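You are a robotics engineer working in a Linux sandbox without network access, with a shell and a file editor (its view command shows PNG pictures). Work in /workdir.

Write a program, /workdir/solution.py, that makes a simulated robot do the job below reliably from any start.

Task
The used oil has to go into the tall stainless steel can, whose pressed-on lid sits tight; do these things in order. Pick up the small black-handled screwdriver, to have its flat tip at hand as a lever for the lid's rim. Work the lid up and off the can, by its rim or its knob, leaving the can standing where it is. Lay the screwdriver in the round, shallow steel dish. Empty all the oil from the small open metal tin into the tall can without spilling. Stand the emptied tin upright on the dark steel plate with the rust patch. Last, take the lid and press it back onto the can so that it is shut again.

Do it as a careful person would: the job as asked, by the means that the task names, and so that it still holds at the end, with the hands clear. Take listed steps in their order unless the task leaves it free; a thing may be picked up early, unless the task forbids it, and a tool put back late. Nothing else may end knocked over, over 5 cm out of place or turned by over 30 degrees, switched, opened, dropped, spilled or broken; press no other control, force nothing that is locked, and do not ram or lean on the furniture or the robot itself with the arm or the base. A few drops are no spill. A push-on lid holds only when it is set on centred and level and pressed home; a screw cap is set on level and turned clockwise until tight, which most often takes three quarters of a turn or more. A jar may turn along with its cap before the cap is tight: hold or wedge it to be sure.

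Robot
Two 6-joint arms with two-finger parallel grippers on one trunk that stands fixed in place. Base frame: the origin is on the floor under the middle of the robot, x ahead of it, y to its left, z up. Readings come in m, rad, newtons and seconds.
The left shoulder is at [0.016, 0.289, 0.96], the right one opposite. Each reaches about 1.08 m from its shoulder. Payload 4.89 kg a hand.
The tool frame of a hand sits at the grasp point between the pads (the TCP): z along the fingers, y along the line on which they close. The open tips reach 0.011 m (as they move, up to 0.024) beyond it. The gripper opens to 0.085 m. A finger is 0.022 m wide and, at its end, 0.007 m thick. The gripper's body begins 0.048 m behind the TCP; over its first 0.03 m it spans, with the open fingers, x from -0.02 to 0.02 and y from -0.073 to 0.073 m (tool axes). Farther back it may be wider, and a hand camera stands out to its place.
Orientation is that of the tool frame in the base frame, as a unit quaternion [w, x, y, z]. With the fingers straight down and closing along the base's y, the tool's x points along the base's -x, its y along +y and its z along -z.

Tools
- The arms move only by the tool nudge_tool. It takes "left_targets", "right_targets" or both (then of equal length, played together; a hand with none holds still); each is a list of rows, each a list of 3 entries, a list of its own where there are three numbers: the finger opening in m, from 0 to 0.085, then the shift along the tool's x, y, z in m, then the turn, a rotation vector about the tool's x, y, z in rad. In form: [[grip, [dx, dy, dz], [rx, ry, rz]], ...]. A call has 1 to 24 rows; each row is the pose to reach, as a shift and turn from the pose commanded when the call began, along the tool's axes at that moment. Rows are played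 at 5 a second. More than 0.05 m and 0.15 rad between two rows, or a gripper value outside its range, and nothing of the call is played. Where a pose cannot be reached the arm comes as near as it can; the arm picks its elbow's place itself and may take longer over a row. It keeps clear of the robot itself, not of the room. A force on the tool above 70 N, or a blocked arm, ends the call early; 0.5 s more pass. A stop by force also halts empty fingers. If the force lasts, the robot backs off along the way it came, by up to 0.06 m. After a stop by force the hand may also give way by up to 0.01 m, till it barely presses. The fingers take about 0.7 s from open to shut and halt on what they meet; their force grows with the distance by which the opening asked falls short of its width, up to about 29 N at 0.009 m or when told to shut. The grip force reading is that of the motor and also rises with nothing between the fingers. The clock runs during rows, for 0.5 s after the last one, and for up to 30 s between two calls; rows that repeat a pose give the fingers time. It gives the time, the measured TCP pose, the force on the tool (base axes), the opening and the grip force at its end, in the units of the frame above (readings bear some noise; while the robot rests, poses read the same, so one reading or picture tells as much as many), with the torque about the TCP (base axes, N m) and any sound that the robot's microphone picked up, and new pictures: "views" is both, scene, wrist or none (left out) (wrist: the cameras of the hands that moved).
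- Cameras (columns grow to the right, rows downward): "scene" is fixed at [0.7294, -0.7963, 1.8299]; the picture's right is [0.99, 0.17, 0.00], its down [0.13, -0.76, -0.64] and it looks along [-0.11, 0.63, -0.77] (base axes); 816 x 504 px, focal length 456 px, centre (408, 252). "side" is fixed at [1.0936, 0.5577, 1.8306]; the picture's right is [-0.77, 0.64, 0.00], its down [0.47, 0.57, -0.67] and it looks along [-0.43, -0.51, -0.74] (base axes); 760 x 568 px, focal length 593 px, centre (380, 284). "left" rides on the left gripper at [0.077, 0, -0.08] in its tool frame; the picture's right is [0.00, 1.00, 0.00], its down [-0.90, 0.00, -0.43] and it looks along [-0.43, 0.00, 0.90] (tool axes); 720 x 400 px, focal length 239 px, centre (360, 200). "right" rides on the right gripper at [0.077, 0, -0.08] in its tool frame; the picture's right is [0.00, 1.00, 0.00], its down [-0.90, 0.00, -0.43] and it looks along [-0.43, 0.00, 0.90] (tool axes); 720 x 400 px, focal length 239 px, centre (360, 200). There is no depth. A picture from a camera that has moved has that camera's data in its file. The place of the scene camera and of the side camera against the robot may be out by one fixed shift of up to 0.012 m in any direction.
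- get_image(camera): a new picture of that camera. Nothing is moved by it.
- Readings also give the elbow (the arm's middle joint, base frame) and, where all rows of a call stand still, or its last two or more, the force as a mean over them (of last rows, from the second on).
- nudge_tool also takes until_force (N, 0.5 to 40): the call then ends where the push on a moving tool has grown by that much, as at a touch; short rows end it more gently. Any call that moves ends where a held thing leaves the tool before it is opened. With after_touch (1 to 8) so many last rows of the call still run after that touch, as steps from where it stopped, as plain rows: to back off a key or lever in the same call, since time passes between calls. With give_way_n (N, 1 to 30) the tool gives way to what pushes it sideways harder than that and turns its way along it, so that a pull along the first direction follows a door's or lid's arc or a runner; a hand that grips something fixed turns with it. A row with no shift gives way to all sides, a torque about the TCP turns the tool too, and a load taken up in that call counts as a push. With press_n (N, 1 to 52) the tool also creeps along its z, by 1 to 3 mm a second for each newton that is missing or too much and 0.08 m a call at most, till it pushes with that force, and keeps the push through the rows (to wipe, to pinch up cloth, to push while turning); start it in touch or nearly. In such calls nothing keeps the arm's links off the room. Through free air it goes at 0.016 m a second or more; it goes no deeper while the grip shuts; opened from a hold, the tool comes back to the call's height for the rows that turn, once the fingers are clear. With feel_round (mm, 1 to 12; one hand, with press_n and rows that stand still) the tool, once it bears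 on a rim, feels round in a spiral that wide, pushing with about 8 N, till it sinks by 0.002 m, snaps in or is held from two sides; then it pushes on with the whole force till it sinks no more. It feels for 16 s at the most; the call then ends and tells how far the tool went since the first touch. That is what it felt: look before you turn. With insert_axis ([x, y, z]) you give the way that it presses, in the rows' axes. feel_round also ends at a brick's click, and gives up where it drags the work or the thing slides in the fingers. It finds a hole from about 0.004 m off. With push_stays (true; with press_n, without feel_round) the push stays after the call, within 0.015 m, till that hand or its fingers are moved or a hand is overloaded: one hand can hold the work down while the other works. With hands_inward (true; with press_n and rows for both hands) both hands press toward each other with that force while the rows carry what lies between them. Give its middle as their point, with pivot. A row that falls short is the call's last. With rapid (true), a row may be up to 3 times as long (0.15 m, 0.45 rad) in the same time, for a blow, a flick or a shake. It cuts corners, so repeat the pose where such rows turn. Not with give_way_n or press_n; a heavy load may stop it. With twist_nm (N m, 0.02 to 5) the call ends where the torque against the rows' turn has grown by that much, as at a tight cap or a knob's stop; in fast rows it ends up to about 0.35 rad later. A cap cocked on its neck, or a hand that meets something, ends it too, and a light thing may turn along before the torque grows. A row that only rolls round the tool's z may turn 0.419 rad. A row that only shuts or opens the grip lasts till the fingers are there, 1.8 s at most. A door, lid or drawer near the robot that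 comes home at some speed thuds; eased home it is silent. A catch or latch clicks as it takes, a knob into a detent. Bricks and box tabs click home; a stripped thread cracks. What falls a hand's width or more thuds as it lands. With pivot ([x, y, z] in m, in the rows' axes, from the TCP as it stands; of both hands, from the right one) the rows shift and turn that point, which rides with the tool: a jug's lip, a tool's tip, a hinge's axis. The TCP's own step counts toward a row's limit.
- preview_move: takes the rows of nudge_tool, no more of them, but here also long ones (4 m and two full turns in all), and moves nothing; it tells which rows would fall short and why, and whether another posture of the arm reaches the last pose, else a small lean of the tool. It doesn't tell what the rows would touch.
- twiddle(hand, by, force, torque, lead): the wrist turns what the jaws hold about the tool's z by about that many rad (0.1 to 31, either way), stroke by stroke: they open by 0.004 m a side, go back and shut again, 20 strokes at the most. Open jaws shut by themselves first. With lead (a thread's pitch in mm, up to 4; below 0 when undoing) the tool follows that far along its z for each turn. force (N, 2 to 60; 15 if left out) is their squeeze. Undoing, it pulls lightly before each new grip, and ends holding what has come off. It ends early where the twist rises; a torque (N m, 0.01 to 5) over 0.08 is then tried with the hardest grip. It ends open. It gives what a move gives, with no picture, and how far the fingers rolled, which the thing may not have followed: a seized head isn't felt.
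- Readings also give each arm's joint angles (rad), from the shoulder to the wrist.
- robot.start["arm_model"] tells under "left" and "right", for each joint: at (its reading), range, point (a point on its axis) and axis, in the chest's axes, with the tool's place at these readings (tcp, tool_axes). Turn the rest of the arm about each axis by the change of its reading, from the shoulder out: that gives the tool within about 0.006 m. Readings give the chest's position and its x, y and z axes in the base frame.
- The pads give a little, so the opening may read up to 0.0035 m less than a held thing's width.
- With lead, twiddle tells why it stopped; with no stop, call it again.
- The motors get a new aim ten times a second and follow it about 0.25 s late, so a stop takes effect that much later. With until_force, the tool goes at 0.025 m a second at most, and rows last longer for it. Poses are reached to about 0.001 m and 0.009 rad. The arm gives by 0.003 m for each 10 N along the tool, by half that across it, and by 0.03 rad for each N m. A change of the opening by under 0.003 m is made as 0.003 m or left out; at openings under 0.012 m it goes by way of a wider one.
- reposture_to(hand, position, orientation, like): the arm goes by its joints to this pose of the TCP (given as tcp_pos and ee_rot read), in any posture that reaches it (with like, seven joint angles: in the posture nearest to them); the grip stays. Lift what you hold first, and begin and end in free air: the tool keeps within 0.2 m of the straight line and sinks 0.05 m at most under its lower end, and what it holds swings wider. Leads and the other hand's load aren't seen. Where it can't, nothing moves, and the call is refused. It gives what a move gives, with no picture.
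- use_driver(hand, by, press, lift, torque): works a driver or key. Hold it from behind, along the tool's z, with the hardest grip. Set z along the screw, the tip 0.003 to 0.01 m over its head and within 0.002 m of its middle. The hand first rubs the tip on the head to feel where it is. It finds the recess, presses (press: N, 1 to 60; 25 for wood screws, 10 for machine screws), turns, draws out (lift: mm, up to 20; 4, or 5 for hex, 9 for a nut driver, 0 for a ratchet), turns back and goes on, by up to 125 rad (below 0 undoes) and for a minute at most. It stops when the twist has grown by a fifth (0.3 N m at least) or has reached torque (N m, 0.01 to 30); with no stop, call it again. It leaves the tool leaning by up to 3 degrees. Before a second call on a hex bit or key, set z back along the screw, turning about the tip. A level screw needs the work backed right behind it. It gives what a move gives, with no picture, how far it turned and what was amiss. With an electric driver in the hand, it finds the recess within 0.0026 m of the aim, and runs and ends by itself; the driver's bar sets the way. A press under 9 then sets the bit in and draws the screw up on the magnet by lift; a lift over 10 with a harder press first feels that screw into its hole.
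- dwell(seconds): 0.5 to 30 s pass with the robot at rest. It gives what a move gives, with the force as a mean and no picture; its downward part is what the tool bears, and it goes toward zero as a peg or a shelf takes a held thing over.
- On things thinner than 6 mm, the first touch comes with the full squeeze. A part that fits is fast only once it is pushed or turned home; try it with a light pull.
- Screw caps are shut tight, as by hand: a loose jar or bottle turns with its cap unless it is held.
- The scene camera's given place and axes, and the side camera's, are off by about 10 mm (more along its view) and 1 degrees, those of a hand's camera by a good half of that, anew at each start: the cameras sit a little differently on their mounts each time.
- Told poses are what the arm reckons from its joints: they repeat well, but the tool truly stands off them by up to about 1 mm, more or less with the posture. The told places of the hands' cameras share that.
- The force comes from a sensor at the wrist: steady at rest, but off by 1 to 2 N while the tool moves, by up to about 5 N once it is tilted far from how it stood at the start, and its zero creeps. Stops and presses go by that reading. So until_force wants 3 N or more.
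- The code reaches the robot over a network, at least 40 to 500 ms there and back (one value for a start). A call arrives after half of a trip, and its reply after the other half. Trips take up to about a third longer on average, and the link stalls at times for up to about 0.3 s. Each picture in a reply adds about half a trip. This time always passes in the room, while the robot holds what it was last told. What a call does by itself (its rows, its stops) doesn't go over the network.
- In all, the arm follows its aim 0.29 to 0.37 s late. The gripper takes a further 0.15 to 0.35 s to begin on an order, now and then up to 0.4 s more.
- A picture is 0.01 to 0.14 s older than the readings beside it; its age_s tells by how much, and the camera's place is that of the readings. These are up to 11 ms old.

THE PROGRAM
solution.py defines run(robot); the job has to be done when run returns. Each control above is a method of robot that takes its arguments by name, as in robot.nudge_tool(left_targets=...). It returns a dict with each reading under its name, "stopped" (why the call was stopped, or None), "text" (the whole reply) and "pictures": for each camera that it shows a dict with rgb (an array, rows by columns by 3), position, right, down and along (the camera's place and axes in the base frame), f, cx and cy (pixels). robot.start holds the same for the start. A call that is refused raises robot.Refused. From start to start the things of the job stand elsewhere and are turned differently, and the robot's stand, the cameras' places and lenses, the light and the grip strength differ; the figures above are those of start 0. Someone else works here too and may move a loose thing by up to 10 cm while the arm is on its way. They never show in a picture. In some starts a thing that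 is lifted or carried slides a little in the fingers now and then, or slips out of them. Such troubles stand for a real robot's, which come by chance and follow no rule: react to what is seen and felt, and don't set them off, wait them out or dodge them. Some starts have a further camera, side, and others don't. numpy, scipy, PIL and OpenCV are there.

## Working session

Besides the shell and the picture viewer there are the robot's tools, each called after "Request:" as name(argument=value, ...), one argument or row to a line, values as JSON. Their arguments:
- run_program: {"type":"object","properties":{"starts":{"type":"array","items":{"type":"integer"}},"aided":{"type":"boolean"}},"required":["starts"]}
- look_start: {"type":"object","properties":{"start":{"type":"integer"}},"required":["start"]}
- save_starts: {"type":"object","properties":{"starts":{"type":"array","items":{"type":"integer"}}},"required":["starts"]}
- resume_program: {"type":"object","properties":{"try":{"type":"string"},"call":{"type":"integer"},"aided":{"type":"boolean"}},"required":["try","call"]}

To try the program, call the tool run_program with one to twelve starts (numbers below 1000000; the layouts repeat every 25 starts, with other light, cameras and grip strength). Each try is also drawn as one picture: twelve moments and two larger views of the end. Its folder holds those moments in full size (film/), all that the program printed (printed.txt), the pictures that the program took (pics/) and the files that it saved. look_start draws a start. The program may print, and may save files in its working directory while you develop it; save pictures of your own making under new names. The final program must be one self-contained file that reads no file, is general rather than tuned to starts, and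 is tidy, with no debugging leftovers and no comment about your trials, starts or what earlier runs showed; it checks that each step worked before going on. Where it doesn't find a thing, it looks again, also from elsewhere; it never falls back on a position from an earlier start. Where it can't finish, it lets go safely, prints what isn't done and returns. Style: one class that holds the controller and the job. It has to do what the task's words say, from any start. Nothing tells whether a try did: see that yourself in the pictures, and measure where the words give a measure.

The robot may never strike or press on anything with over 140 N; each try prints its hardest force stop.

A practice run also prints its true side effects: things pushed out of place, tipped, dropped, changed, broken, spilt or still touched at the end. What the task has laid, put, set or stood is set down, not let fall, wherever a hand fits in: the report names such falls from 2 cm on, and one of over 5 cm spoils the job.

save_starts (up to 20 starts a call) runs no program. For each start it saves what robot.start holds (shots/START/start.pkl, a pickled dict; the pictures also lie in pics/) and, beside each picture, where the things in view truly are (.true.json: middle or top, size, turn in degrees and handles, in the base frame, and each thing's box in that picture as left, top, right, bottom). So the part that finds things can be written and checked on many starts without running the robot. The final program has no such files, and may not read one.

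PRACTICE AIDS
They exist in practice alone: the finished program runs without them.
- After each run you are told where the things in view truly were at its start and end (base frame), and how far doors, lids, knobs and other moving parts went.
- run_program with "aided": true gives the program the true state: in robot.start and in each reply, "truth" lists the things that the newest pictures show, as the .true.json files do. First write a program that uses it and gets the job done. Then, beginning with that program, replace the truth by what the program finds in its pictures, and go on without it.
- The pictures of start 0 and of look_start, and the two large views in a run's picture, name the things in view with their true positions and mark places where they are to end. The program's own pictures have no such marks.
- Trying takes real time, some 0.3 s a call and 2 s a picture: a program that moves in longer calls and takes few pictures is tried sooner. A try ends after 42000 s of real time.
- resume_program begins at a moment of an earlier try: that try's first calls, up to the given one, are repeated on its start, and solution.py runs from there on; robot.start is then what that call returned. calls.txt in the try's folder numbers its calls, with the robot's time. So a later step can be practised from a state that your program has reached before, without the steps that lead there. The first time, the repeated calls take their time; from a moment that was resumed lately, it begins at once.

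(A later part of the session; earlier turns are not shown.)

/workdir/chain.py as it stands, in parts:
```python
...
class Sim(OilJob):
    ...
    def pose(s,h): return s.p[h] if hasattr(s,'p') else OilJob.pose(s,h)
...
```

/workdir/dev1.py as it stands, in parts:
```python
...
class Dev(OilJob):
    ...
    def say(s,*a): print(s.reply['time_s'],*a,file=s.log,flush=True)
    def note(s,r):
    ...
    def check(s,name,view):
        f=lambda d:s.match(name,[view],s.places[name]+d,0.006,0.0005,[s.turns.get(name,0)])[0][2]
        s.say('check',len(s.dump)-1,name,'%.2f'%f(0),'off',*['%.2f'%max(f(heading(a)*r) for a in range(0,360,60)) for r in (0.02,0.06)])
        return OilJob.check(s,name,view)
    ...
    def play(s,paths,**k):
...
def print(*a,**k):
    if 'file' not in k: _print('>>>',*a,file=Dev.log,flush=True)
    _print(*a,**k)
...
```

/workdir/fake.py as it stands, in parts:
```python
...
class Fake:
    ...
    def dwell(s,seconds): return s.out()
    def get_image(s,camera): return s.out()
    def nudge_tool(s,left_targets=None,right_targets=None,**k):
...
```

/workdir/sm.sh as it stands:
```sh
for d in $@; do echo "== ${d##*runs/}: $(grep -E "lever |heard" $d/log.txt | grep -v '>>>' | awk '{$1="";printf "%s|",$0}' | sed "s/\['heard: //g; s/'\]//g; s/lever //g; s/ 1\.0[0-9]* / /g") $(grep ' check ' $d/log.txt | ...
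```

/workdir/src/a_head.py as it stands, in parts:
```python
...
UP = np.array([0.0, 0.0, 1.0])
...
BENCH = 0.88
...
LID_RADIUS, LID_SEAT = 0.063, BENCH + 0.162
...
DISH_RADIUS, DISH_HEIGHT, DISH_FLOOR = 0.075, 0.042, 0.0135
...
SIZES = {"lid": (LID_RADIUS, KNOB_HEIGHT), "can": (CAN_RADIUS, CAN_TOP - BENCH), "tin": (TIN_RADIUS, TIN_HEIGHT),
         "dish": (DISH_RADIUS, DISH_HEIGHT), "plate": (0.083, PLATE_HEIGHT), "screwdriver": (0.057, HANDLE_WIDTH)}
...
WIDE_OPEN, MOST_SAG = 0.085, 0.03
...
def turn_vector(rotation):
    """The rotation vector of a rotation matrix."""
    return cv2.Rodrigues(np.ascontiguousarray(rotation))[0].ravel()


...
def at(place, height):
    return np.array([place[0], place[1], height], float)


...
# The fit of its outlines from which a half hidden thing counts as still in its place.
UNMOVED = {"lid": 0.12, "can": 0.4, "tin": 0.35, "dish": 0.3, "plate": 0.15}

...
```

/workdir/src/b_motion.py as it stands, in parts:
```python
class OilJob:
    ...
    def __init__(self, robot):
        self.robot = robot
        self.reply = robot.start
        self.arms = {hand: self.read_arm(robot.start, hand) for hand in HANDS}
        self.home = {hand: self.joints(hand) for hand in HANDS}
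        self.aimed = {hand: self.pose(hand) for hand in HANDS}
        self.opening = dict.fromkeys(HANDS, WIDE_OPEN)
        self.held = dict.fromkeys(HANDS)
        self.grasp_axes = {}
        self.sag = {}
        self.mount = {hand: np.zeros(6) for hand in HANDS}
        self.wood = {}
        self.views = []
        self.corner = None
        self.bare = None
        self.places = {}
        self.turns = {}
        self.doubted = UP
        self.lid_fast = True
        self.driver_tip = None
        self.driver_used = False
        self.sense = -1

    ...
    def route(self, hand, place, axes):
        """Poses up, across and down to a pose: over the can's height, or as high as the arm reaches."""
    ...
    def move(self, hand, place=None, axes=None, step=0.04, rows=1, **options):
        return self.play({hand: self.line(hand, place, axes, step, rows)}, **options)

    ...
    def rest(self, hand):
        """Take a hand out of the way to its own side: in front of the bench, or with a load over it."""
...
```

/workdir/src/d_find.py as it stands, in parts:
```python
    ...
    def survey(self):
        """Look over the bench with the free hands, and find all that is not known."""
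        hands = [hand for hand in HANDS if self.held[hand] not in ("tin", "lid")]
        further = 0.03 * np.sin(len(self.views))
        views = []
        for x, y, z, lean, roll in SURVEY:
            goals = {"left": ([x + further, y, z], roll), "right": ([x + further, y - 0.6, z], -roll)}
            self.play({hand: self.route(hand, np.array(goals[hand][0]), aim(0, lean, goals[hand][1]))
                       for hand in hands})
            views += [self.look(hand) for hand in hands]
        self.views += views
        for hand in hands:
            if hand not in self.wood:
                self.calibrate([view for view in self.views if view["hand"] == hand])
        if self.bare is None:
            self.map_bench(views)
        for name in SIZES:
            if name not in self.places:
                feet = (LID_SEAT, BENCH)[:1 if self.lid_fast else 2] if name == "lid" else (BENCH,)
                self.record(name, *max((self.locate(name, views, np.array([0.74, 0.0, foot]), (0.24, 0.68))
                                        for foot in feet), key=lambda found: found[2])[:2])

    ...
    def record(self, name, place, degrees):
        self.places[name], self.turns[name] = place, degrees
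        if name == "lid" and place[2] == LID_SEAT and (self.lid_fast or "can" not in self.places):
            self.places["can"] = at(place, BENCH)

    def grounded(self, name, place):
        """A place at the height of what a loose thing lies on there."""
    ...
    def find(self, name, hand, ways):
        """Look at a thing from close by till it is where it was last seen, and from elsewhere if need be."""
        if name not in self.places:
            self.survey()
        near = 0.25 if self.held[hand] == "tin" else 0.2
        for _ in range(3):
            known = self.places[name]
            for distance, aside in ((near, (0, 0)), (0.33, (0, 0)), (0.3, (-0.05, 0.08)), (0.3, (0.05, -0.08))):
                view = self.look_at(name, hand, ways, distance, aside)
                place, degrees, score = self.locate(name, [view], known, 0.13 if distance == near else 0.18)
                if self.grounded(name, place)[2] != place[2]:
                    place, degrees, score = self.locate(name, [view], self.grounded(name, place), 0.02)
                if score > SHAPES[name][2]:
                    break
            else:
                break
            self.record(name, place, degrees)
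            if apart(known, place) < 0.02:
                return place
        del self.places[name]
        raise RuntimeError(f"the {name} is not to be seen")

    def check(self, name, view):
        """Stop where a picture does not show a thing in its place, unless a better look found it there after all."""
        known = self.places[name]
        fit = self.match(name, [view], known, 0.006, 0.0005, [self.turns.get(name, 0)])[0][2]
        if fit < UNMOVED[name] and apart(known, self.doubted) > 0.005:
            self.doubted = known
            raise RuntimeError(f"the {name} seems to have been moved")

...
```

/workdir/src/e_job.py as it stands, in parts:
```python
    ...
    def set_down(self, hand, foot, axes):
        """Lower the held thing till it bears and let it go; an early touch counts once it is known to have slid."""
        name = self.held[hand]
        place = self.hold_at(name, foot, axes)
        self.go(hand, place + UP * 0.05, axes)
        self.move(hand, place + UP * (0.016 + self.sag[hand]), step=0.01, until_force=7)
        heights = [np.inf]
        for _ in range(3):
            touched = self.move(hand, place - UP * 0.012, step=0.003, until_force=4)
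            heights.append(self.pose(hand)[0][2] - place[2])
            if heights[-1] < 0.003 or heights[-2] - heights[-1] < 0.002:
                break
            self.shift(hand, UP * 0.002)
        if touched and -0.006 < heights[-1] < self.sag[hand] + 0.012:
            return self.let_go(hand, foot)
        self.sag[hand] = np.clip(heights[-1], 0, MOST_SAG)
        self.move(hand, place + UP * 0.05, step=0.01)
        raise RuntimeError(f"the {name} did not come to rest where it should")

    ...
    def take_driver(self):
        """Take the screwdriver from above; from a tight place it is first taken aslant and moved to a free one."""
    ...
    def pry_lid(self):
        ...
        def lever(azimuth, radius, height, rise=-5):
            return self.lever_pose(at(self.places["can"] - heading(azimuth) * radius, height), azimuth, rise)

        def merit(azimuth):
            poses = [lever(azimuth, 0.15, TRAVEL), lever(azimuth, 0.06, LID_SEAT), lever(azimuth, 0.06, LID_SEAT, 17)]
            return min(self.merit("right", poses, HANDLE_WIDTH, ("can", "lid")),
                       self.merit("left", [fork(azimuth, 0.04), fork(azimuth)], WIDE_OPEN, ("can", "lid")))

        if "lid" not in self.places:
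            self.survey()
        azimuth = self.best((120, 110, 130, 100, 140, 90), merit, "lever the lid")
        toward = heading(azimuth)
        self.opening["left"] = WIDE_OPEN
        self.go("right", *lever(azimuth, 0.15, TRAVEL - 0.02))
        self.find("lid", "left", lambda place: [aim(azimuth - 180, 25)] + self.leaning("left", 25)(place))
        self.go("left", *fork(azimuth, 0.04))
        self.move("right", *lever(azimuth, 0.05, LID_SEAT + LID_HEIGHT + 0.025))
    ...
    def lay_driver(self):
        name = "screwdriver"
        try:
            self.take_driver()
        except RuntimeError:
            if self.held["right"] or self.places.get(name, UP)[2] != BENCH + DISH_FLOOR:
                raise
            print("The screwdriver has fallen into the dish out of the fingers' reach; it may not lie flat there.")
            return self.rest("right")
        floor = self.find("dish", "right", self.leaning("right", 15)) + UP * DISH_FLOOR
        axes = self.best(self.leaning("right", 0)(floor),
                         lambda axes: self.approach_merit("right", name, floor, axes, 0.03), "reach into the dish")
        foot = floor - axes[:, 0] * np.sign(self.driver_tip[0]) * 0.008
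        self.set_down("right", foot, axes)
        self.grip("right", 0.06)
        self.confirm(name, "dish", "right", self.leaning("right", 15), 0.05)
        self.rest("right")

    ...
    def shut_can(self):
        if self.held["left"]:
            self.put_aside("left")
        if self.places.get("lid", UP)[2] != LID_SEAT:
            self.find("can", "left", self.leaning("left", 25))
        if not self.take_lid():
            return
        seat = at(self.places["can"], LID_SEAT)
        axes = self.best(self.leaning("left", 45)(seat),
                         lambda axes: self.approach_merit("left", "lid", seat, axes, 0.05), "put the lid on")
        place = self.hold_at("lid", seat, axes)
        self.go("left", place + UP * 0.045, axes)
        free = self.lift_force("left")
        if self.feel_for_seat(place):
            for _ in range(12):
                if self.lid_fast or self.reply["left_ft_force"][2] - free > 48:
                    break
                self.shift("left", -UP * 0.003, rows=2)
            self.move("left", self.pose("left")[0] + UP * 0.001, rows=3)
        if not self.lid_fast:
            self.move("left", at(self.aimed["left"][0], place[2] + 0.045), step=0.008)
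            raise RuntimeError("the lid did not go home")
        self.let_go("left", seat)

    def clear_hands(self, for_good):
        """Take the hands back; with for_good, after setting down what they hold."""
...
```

```bash
cd /workdir; bash sm.sh runs/045* | cut -c1-200; f(){ grep -v ' r u' runs/$1/log.txt | grep -v '^left_\|^right_\|time_s' | awk -v a=$2 -v b=$3 '($1+0>a && $1+0<b)' | cut -c1-190; echo; }; f 045_start60 185 310; f 045_start53 215 340; f 045_start61 290 410; grep -h 'oil,wood' runs/045*/log.txt | cut -d' ' -f3- | tr '\n' ' '
```

```text
== 045_start41:  120 1| pop| snap| lid 0.33/0.09 dish 0.62/0.17 tin 0.78/0.33 can 0.63/0.44 plate 0.34/0.18 lid 0.27/0.10  318.8s
307.7 seat True 7s [-1.3  0.7  1.5]
== 045_start51:  120 1| pop| snap| lid 0.19/0.06 dish 0.57/0.16 tin 0.65/0.29 can 0.55/0.40 plate 0.31/0.21 lid 0.22/0.07  324.9s
== 045_start52:  120 1| pop| snap| lid 0.21/0.08 dish 0.55/0.16 tin 0.63/0.33 can 0.54/0.31 plate 0.38/0.21 lid 0.21/0.09  320.9s
== 045_start53:  120 1| pop| thud| snap| lid 0.22/0.05 dish 0.58/0.22 tin 0.71/0.29 can 0.57/0.31 tin 0.67/0.25 plate 0.23/0.15 lid 0.26/0.07 lid 0.26/0.07  416.4s
>>> Trouble with standing the tin on the plate: the tin did not come to rest where it should.
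>>> Trouble with standing the tin on the plate: the tin slipped out of the left hand.
>>> Trouble with shutting the can: the lid slipped out of the left hand.
== 045_start54:  120 1| pop| snap| lid 0.28/0.09 dish 0.66/0.17 tin 0.52/0.19 can 0.57/0.26 plate 0.17/0.10 lid 0.22/0.07  335.5s
== 045_start55:  120 1| pop| snap| lid 0.29/0.11 dish 0.64/0.17 tin 0.55/0.29 can 0.55/0.43 plate 0.27/0.15 lid 0.25/0.07  369.6s
== 045_start56:  120 1| pop| snap| lid 0.23/0.08 dish 0.60/0.17 tin 0.74/0.32 can 0.57/0.36 plate 0.25/0.18 lid 0.24/0.07  317.5s
== 045_start57:  120 1| pop| snap| lid 0.22/0.07 dish 0.59/0.18 tin 0.72/0.26 can 0.59/0.42 plate 0.34/0.15 lid 0.36/0.07  344.6s
== 045_start58:  120 1| pop| snap| lid 0.37/0.07 dish 0.65/0.19 tin 0.56/0.25 can 0.53/0.18 plate 0.33/0.22 lid 0.35/0.12  352.7s
== 045_start59:  120 1| pop| thud| snap| lid 0.24/0.08 dish 0.69/0.17 tin 0.48/0.24 can 0.58/0.39 plate 0.16/0.10 lid 0.31/0.06  337.0s
>>> Trouble with laying the screwdriver in the dish: the screwdriver slipped out of the right hand.
323.4 seat True 7s [-1.2 -0.3  0.8]
== 045_start60:  120 1| pop| thud| snap| lid 0.24/0.08 dish 0.70/0.17 tin 0.60/0.27 tin 0.67/0.27 can 0.58/0.33 tin 0.79/0.25 plate 0.16/0.10 lid 0.25/0.08  385.7s
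>>> Trouble with pouring the oil: the tin slipped out of the left hand.
>>> Trouble with standing the tin on the plate: the tin slipped out of the left hand.
== 045_start61:  120 1| pop| snap| 120 2| pop| thud| snap| lid 0.20/0.07 dish 0.66/0.17 tin 0.76/0.19 can 0.57/0.55 plate 0.26/0.14 lid 0.35/0.09 lid 0.26/0.07  410.4s
>>> Trouble with shutting the can: the lid slipped out of the left hand.
396.8 seat True 7s [-1.2  0.8  1.5]
197.8 see 18 tin [0.6256 0.2325 0.88  ] 0.0 score 0.61 err [1.6 0.5] 
201.5 see 19 tin [0.6255 0.2328 0.88  ] 0.0 score 0.58 err [1.5 0.8] 
204.4 check 20 tin 0.67 off 0.27 0.09
208.7     Fz left -0.5
211.1 took tin [0.6253 0.2325 0.904 ] 0.0643 F0 -0.5
217.7 see 21 can [0.8023 0.1585 0.88  ] 0.0 score 0.85 err [1.3 0.5] 
218.9 oil,wood [0.101 0.   ]
223.9 check 23 can 0.58 off 0.33 0.03
254.9 oil,wood [0.    0.118]
267.8 see 25 plate [0.8146 0.513  0.88  ] 106.0 score 0.50 err [-0.4  0. ] 
274.1     ['heard: thud']
274.1     STOP stopped in row 5 (left hand): the held thing left the tool; the commanded pose is now the measured one
275.7   ERR the tin slipped out of the left hand {'left': (array([0.815, 0.513, 0.964]), array([0.815, 0.513, 1.027]), array([-0.46,  0.44,  1.75,  2.94,  1.07,  2.66]))}
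294.5 see 26 tin [0.8624 0.504  0.88  ] 0.0 score 0.61 err [ 4.4 -2. ] 
294.5 see 26 tin [0.8584 0.5074 0.89  ] 0.0 score 0.77 err [0.4 1.4] 
298.4 see 27 tin [0.8587 0.5072 0.89  ] 0.0 score 0.73 err [0.7 1.2] 
301.4 check 28 tin 0.79 off 0.25 0.09
305.6     Fz left -0.5
308.0 took tin [0.8583 0.508  0.9142] 0.0653 F0 -0.5

234.9 oil,wood [0.    0.109]
248.9 see 22 plate [0.6822 0.3902 0.88  ] 28.0 score 0.45 err [-0.8  0.2] 
265.8     ['heard: thud']
265.8     STOP stopped in row 18 (left hand): the held thing left the tool; the commanded pose is now the measured one
270.1   ERR the tin slipped out of the left hand {'left': (array([0.554, 0.444, 0.979]), array([0.598, 0.427, 1.15 ]), array([-0.58, -0.25,  2.14,  2.48,  0.88,  2.39]))}
288.6 see 23 tin [0.631  0.4528 0.88  ] 0.0 score 0.63 err [1.  0.8] 
292.8 see 24 tin [0.6313 0.4525 0.88  ] 0.0 score 0.60 err [1.3 0.5] 
296.0 check 25 tin 0.67 off 0.25 0.09
300.5     Fz left -0.3
303.3 took tin [0.6304 0.4518 0.909 ] 0.0644 F0 -0.3
312.4 see 26 plate [0.6882 0.3958 0.88  ] 26.0 score 0.46 err [-0.8  0.8] 
327.5 let go tin [0.6882 0.3958 0.89  ] dz 6.4 [ 1.6 -0.1 -3.1]
335.5 check 27 plate 0.23 off 0.15 0.03
335.5 see 27 tin [0.6858 0.3974 0.89  ] 0.0 score 0.68 err [1.8 0.4] 
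335.5 see 27 tin [0.6858 0.3974 0.89  ] 0.0 score 0.68 err [1.8 0.4] 

294.1 see 22 plate [0.7486 0.5042 0.88  ] 85.0 score 0.51 err [-0.4 -2.8] 
307.9 let go tin [0.7486 0.5042 0.89  ] dz 1.1 [ 0.9 -0.7 -0.7]
316.4 check 23 plate 0.26 off 0.14 0.07
316.4 see 23 tin [0.7471 0.5013 0.89  ] 0.0 score 0.65 err [ 1.1 -0.7] 
316.4 see 23 tin [0.7471 0.5013 0.89  ] 0.0 score 0.65 err [ 1.1 -0.7] 
324.3 see 24 can [ 0.7412 -0.0218  0.88  ] 0.0 score 0.83 err [ 0.2 -0.8] 
329.3 see 25 lid [0.7199 0.3196 0.88  ] 0.0 score 0.39 err [ 0.9 -0.4] 
332.4 check 26 lid 0.35 off 0.09 0.04
337.4     Fz left -0.8
339.8 took lid [0.7113 0.3211 0.9315] 0.0224 F0 -0.8
343.1     ['heard: thud']
343.1     STOP stopped in row 19 (left hand): the held thing left the tool; the commanded pose is now the measured one
347.7   ERR the lid slipped out of the left hand {'left': (array([ 0.734, -0.017,  1.138]), array([0.719, 0.197, 1.15 ]), array([ 0.08,  0.16,  1.75,  2.67,  1.42, -0.16]))}
357.1 see 27 can [ 0.7411 -0.0217  0.88  ] 0.0 score 0.82 err [ 0.1 -0.7] 
361.5 see 28 lid [0.7005 0.2493 0.88  ] 0.0 score 0.42 err [ 0.5 -0.7] 
367.0 see 29 lid [0.7007 0.2494 0.88  ] 0.0 score 0.41 err [ 0.7 -0.6] 
370.1 check 30 lid 0.26 off 0.07 0.06
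375.2     Fz left -1.0
377.0 took lid [0.6932 0.2517 0.9316] 0.0224 F0 -1.0
389.5     Fz left -1.4
396.8 seat True 7s [-1.2  0.8  1.5]
399.4     ['heard: snap']
402.3 let go lid [ 0.7411 -0.0217  1.042 ] dz 0.4 [ 1.3 -1.5 -2.5]

[0.026 0.   ] [0.    0.123] [0.028 0.   ] [0.    0.149] [0.158 0.031] [0.001 0.155] [0.045 0.   ] [0.    0.109] [0.024 0.125] [0.    0.281] [0.029 0.179] [0.    0.015] [0.019 0.008] [0.    0.188] [0.002 0.016] [0.    0.164] [0.186 0.054] [0.    0.155] [0.065 0.102] [0.    0.102] [0.101 0.   ] [0.    0.118] [0.017 0.   ] [0.    0.055] 
```

```bash
cd /workdir && python3 - <<'E'
def sub(f,a,b):
    t=open(f).read(); assert t.count(a)==1,(f,a,t.count(a)); open(f,'w').write(t.replace(a,b))
sub('src/a_head.py','"plate": 0.15}','"plate": 0.11}')
sub('src/b_motion.py','''        self.turns = {}
''','''        self.turns = {}
        self.lost = set(SIZES)
''')
f='src/d_find.py'
sub(f,'''            if name not in self.places:
                feet''','''            if name in self.lost:
                feet''')
sub(f,'''        self.places[name], self.turns[name] = place, degrees
        if name == "lid" and place[2] == LID_SEAT and (self.lid_fast or "can" not in self.places):
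            self.places["can"] = at(place, BENCH)
''','''        self.places[name], self.turns[name] = place, degrees
        self.lost.discard(name)
        if name == "lid" and place[2] == LID_SEAT and self.lid_fast:
            self.record("can", at(place, BENCH), 0.0)
''')
sub(f,'''        if name not in self.places:
            self.survey()''','''        if name in self.lost:
            self.survey()''')
sub(f,'''        del self.places[name]
''','''        self.lost.add(name)
''')
sub(f,'self.turns.get(name, 0)','self.turns[name]')
f='src/e_job.py'
sub(f,'if "lid" not in self.places:','if "lid" in self.lost:')
sub(f,'''if self.places.get("lid", UP)[2] != LID_SEAT:''','''if self.places["lid"][2] != LID_SEAT:''')
sub(f,'''self.places.get(name, UP)[2] != BENCH + DISH_FLOOR''','''self.places[name][2] != BENCH + DISH_FLOOR''')
sub(f,'''        """Lower the held thing till it bears and let it go; an early touch counts once it is known to have slid."""
''','''        """Lower the held thing till it bears and let it go.

        An early touch means that it has slid in the fingers. On the open bench it may also mean that something is
        in the way, so there it counts only when it comes a second time.
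        """
''')
sub(f,'''< self.sag[hand] + 0.012:''','''< (self.sag[hand] if foot[2] == BENCH else MOST_SAG) + 0.012:''')
E
cat > dev3.py <<'E'
import random
class Drop(Dev):
    arm=False
    def go(s,hand,place,axes):
        name=s.held[hand]; path=s.route(hand,place,axes)
        if name and s.arm:
            s.arm=False; k=max(0,len(path)-s.rng.randint(2,9)); cut=max(0,k-12)
            if cut: s.play({hand:path[:cut]})
            path=path[cut:]; k-=cut; p0,a0=s.aimed[hand]
            rows=[[0.0 if i<k else 0.022,(a0.T@(p-p0)).tolist(),turn_vector(a0.T@a).tolist()] for i,(p,a) in enumerate(path)]
            s.held[hand]=None; s.note(s.robot.nudge_tool(**{hand+'_targets':rows})); s.aimed[hand]=s.pose(hand); s.note(s.robot.dwell(seconds=1.5))
            s.note(s.robot.get_image(camera='right')); s.held[hand]=name
            t=s.tr.get(name); s.say('DROP from',(path[min(k+2,len(path)-1)][0]-s.places['dish']).round(3),'landed',(np.array(t['centre'])-s.places['dish']).round(3),'yaw',t['yaw'],'ends',t.get('foot_top_z'))
            s.move(hand,rows=6); raise RuntimeError('drop was not noticed')
        s.play({hand:path})
def run(robot):
    s=Drop(robot); s.rng=random.Random(int(s.pose('left')[0][0]*1e6))
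    try:
        for cycle in range(7):
            for i in range(4):
                try: s.take_driver(); break
                except RuntimeError as e: print('take',e); s.clear_hands(False)
            else: return
            s.rest('right'); s.arm=True
            for i in range(4):
                try: s.lay_driver(); break
                except RuntimeError as e: print('lay',e); s.clear_hands(False)
            t=s.tr['screwdriver']; s.say('DROP end',(np.array(t['centre'])-s.places['dish']).round(3),t.get('foot_top_z'))
    finally: pickle.dump(s.dump,open('views.pkl','wb')); pickle.dump((s.mount,s.wood),open('mount.pkl','wb'))
E
sed -i 's/s.turns.get(name,0)/s.turns[name]/' dev1.py; python3 chain.py 3 22 | tail -2; ./mk.sh dev1.py dev3.py
```

```text
 3 rows 796 near 0.183 look_at clr 0.016 take left 1s | 
22 rows 787 near 0.191 look_at clr 0.016 take left 2s | 
```

Request:
run_program(
  starts=[62,63,64,65],
  aided=true,
)

```text
start 62: the program ran to its end; ended at 614 s after 289 calls; force stops 0; side effects: small driver was dropped, not set down; picture: runs/046_start62/film.png
truly, at the start (base frame, m): small screwdriver middle [0.695, -0.218, 0.886], turned -162.0 degrees; stainless rag can middle [0.79, -0.003, 0.971], turned -72.0 degrees; steel parts dish middle [0.759, -0.519, 0.901], turned -48.0 degrees; open oil tin middle [0.709, 0.207, 0.901], turned -169.0 degrees; rusty steel plate middle [0.687, 0.549, 0.885], turned 20.0 degrees; rag can lid middle [0.79, -0.003, 1.064], turned -72.0 degrees
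truly, at the end (base frame, m): small screwdriver middle [0.76, -0.52, 0.9], turned -8.0 degrees; stainless rag can middle [0.79, -0.003, 0.971], turned -72.0 degrees; steel parts dish middle [0.759, -0.519, 0.901], turned -48.0 degrees; open oil tin middle [0.709, 0.207, 0.901], turned -169.0 degrees; rusty steel plate middle [0.687, 0.549, 0.885], turned 20.0 degrees; rag can lid middle [0.79, -0.003, 1.064], turned -72.0 degrees; aluminium workpiece middle [0.58, -0.765, 1.023], turned -90.0 degrees; vice jaw middle [0.568, -0.763, 0.955], slid to -0.0004 (shut -0.036, open 0.07); vice handle middle [0.474, -0.762, 0.933], turned to -39.4 degrees (shut 0.0, open 360.0)
truly, parts that move: vice jaw slides from -36 (shut) to 70 (open) mm: -0.4 at the start, -0.4 to -0.4 on the way, -0.4 at the end; lamp lower arm turns from -10 (shut) to 14 (open) degrees: -0 at the start, -0 to -0 on the way, -0 at the end; vice handle turns from 0 (shut) to 360 (open) degrees: -39.4 at the start, -39.4 to -39.4 on the way, -39.4 at the end; vice tommy bar slides from 0 (shut) to 132 (open) mm: -0 at the start, -0 to -0 on the way, -0 at the end
lay the screwdriver slipped out of the right hand
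lay the screwdriver slipped out of the right hand
lay the screwdriver slipped out of the right hand
lay the screwdriver slipped out of the right hand
lay the screwdriver slipped out of the right hand
lay the screwdriver slipped out of the right hand
lay the screwdriver slipped out of the right hand

start 63: the program ran to its end; ended at 862 s after 396 calls; force stops 0; side effects: small driver was dropped, not set down; picture: runs/046_start63/film.png
truly, at the start (base frame, m): small screwdriver middle [0.698, -0.159, 0.886], turned -95.0 degrees; stainless rag can middle [0.774, -0.01, 0.971], turned -78.0 degrees; steel parts dish middle [0.693, -0.343, 0.901], turned -156.0 degrees; open oil tin middle [0.647, 0.195, 0.901], turned 64.0 degrees; rusty steel plate middle [0.703, 0.503, 0.885], turned 49.0 degrees; rag can lid middle [0.774, -0.01, 1.064], turned -78.0 degrees
truly, at the end (base frame, m): small screwdriver middle [0.72, -0.338, 0.934], turned 33.0 degrees; stainless rag can middle [0.774, -0.01, 0.971], turned -78.0 degrees; steel parts dish middle [0.693, -0.343, 0.901], turned -156.0 degrees; open oil tin middle [0.647, 0.195, 0.901], turned 64.0 degrees; rusty steel plate middle [0.703, 0.503, 0.885], turned 49.0 degrees; rag can lid middle [0.774, -0.01, 1.064], turned -78.0 degrees; aluminium workpiece middle [0.58, -0.715, 1.023], turned -90.0 degrees; vice jaw middle [0.568, -0.713, 0.955], slid to -0.0004 (shut -0.036, open 0.07); vice handle middle [0.474, -0.712, 0.933], turned to -39.4 degrees (shut 0.0, open 360.0); vice tommy bar middle [0.471, -0.67, 0.882], slid to -0.0 (shut 0.0, open 0.132)
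truly, parts that move: vice jaw slides from -36 (shut) to 70 (open) mm: -0.4 at the start, -0.4 to -0.4 on the way, -0.4 at the end; vice handle turns from 0 (shut) to 360 (open) degrees: -39.4 at the start, -39.4 to -39.4 on the way, -39.4 at the end; vice tommy bar slides from 0 (shut) to 132 (open) mm: -0 at the start, -0 to -0 on the way, -0 at the end; lamp lower arm turns from -10 (shut) to 14 (open) degrees: -0 at the start, -0 to -0 on the way, -0 at the end; grinder spindle turns from 0 (shut) to 360 (open) degrees: 0 at the start, 0 to 0 on the way, 0 at the end
lay the screwdriver slipped out of the right hand
lay the screwdriver slipped out of the right hand
lay the screwdriver slipped out of the right hand
lay the screwdriver slipped out of the right hand
lay the screwdriver slipped out of the right hand
lay the screwdriver is not to be seen
lay the screwdriver is not to be seen
The screwdriver has fallen into the dish out of the fingers' reach; it may not lie flat there.
take the screwdriver is not to be seen
take the right hand did not get where it was sent
take the right hand did not get where it was sent
take the right hand did not get where it was sent

start 64: the program ran to its end; ended at 622 s after 298 calls; force stops 0; side effects: small driver was dropped, not set down; picture: runs/046_start64/film.png
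truly, at the start (base frame, m): small screwdriver middle [0.719, -0.207, 0.886], turned 96.0 degrees; stainless rag can middle [0.884, 0.038, 0.971], turned 175.0 degrees; steel parts dish middle [0.757, -0.433, 0.901], turned 139.0 degrees; open oil tin middle [0.72, 0.074, 0.901], turned 96.0 degrees; rusty steel plate middle [0.811, 0.405, 0.885], turned -41.0 degrees; rag can lid middle [0.884, 0.038, 1.064], turned 175.0 degrees
truly, at the end (base frame, m): small screwdriver middle [0.763, -0.428, 0.934], turned -15.0 degrees; stainless rag can middle [0.884, 0.038, 0.971], turned 175.0 degrees; steel parts dish middle [0.757, -0.433, 0.901], turned 139.0 degrees; open oil tin middle [0.72, 0.074, 0.901], turned 96.0 degrees; rusty steel plate middle [0.811, 0.405, 0.885], turned -41.0 degrees; rag can lid middle [0.884, 0.038, 1.064], turned 175.0 degrees
truly, parts that move: vice jaw slides from -36 (shut) to 70 (open) mm: -0.4 at the start, -0.4 to -0.4 on the way, -0.4 at the end; lamp lower arm turns from -10 (shut) to 14 (open) degrees: -0 at the start, -0 to -0 on the way, -0 at the end; vice tommy bar slides from 0 (shut) to 132 (open) mm: -0 at the start, -0 to -0 on the way, -0 at the end; vice handle turns from 0 (shut) to 360 (open) degrees: -39.4 at the start, -39.4 to -39.4 on the way, -39.4 at the end
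lay the screwdriver slipped out of the right hand
lay the screwdriver slipped out of the right hand
lay the screwdriver is not to be seen
The screwdriver has fallen into the dish out of the fingers' reach; it may not lie flat there.
take the screwdriver is not to be seen
take the screwdriver is not to be seen
take the screwdriver is not to be seen
take the screwdriver is not to be seen

start 65: the program ran to its end; ended at 618 s after 322 calls; force stops 0; side effects: small driver on the floor; small driver was dropped, not set down; picture: runs/046_start65/film.png
truly, at the start (base frame, m): small screwdriver middle [0.741, -0.317, 0.886], turned -142.0 degrees; stainless rag can middle [0.779, -0.039, 0.971], turned 138.0 degrees; steel parts dish middle [0.725, -0.534, 0.901], turned 114.0 degrees; open oil tin middle [0.647, 0.178, 0.901], turned 96.0 degrees; rusty steel plate middle [0.768, 0.328, 0.885], turned 22.0 degrees; rag can lid middle [0.779, -0.039, 1.064], turned 138.0 degrees
truly, at the end (base frame, m): small screwdriver middle [0.273, -0.406, 0.007], turned -174.0 degrees; stainless rag can middle [0.779, -0.039, 0.971], turned 138.0 degrees; steel parts dish middle [0.725, -0.534, 0.901], turned 113.0 degrees; open oil tin middle [0.647, 0.178, 0.901], turned 96.0 degrees; rusty steel plate middle [0.768, 0.328, 0.885], turned 22.0 degrees; rag can lid middle [0.779, -0.039, 1.064], turned 138.0 degrees
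truly, parts that move: vice jaw slides from -36 (shut) to 70 (open) mm: -0.4 at the start, -0.4 to -0.4 on the way, -0.4 at the end; lamp lower arm turns from -10 (shut) to 14 (open) degrees: -0 at the start, -0 to -0 on the way, -0 at the end; vice tommy bar slides from 0 (shut) to 132 (open) mm: -0 at the start, -0 to -0 on the way, -0 at the end; vice handle turns from 0 (shut) to 360 (open) degrees: -39.4 at the start, -39.4 to -39.4 on the way, -39.4 at the end
lay the screwdriver slipped out of the right hand
lay the screwdriver slipped out of the right hand
lay the screwdriver slipped out of the right hand
lay the screwdriver slipped out of the right hand
lay the screwdriver is not to be seen
lay the screwdriver is not to be seen
take the screwdriver is not to be seen
take the screwdriver is not to be seen
take the screwdriver is not to be seen
take the screwdriver is not to be seen
```

```bash
cd /workdir; for d in runs/046*; do echo == $d; grep -E 'DROP|>>>|tight' $d/log.txt | grep -v slipped | cut -c1-140; done
```

```text
== runs/046_start62
81.4 DROP from [ 0.001 -0.     0.161] landed [ 0.039 -0.007  0.033] yaw -8.0 ends [0.893, 0.933]
151.3 DROP end [-0.002 -0.003  0.021] [0.892, 0.909]
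173.1 DROP from [ 0.001 -0.     0.193] landed [0.018 0.001 0.021] yaw -19.0 ends [0.892, 0.909]
223.8 DROP end [-0.001  0.     0.02 ] [0.892, 0.909]
245.1 DROP from [ 0.001 -0.     0.258] landed [-0.008 -0.005  0.021] yaw 174.0 ends [0.892, 0.909]
310.2 DROP end [0.    0.001 0.021] [0.893, 0.908]
331.4 DROP from [ 0.001 -0.     0.193] landed [ 0.012 -0.003  0.021] yaw -3.0 ends [0.892, 0.909]
382.4 DROP end [-0.001  0.003  0.021] [0.894, 0.907]
404.3 DROP from [ 0.001 -0.     0.258] landed [0.005 0.005 0.021] yaw 7.0 ends [0.892, 0.91]
455.3 DROP end [-0.001 -0.002  0.021] [0.892, 0.909]
476.8 DROP from [ 0.001 -0.     0.258] landed [0.001 0.008 0.021] yaw -9.0 ends [0.894, 0.907]
527.0 DROP end [-0.001 -0.001  0.02 ] [0.894, 0.907]
548.8 DROP from [ 0.001 -0.     0.258] landed [-0.017 -0.001  0.021] yaw 175.0 ends [0.894, 0.907]
613.6 DROP end [-0.    -0.001  0.02 ] [0.894, 0.907]
== runs/046_start63
84.8 DROP from [0.001 0.    0.161] landed [-0.007  0.002  0.021] yaw -173.0 ends [0.893, 0.908]
159.9 DROP end [-0.001  0.002  0.02 ] [0.894, 0.907]
185.4 DROP from [0.001 0.    0.226] landed [-0.005  0.029  0.021] yaw 175.0 ends [0.892, 0.909]
246.7 DROP end [-0.    0.    0.02] [0.892, 0.909]
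285.6 DROP from [0.001 0.    0.161] landed [0.005 0.001 0.021] yaw -175.0 ends [0.892, 0.909]
346.1 DROP end [-0.     0.001  0.02 ] [0.892, 0.909]
372.4 DROP from [ 0.006 -0.018  0.29 ] landed [0.008 0.021 0.02 ] yaw -151.0 ends [0.894, 0.907]
445.0 DROP end [-0.001  0.001  0.02 ] [0.894, 0.907]
482.8 DROP from [0.001 0.    0.193] landed [0.025 0.005 0.054] yaw 33.0 ends [0.894, 0.975]
>>> lay the screwdriver is not to be seen
>>> lay the screwdriver is not to be seen
>>> The screwdriver has fallen into the dish out of the fingers' reach; it may not lie flat there.
671.3 DROP end [0.025 0.005 0.054] [0.894, 0.975]
>>> take the screwdriver is not to be seen
>>> take the right hand did not get where it was sent
>>> take the right hand did not get where it was sent
>>> take the right hand did not get where it was sent
== runs/046_start64
76.2 DROP from [ 0.001 -0.     0.161] landed [0.015 0.001 0.021] yaw 1.0 ends [0.893, 0.908]
149.8 DROP end [0.    0.011 0.021] [0.893, 0.908]
175.1 DROP from [ 0.001 -0.     0.226] landed [0.006 0.005 0.054] yaw -15.0 ends [0.894, 0.975]
>>> lay the screwdriver is not to be seen
>>> The screwdriver has fallen into the dish out of the fingers' reach; it may not lie flat there.
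295.2 DROP end [0.006 0.005 0.054] [0.894, 0.975]
>>> take the screwdriver is not to be seen
>>> take the screwdriver is not to be seen
>>> take the screwdriver is not to be seen
>>> take the screwdriver is not to be seen
== runs/046_start65
82.8 DROP from [ 0.001 -0.     0.29 ] landed [ 0.014 -0.01   0.021] yaw -54.0 ends [0.893, 0.908]
176.3 DROP end [0.001 0.    0.021] [0.892, 0.909]
212.7 DROP from [ 0.001 -0.     0.29 ] landed [0.011 0.008 0.021] yaw -2.0 ends [0.893, 0.908]
>>> lay the screwdriver is not to be seen
>>> lay the screwdriver is not to be seen
340.1 DROP end [-0.454  0.128 -0.873] [-0.002, 0.015]
>>> take the screwdriver is not to be seen
>>> take the screwdriver is not to be seen
>>> take the screwdriver is not to be seen
>>> take the screwdriver is not to be seen
```

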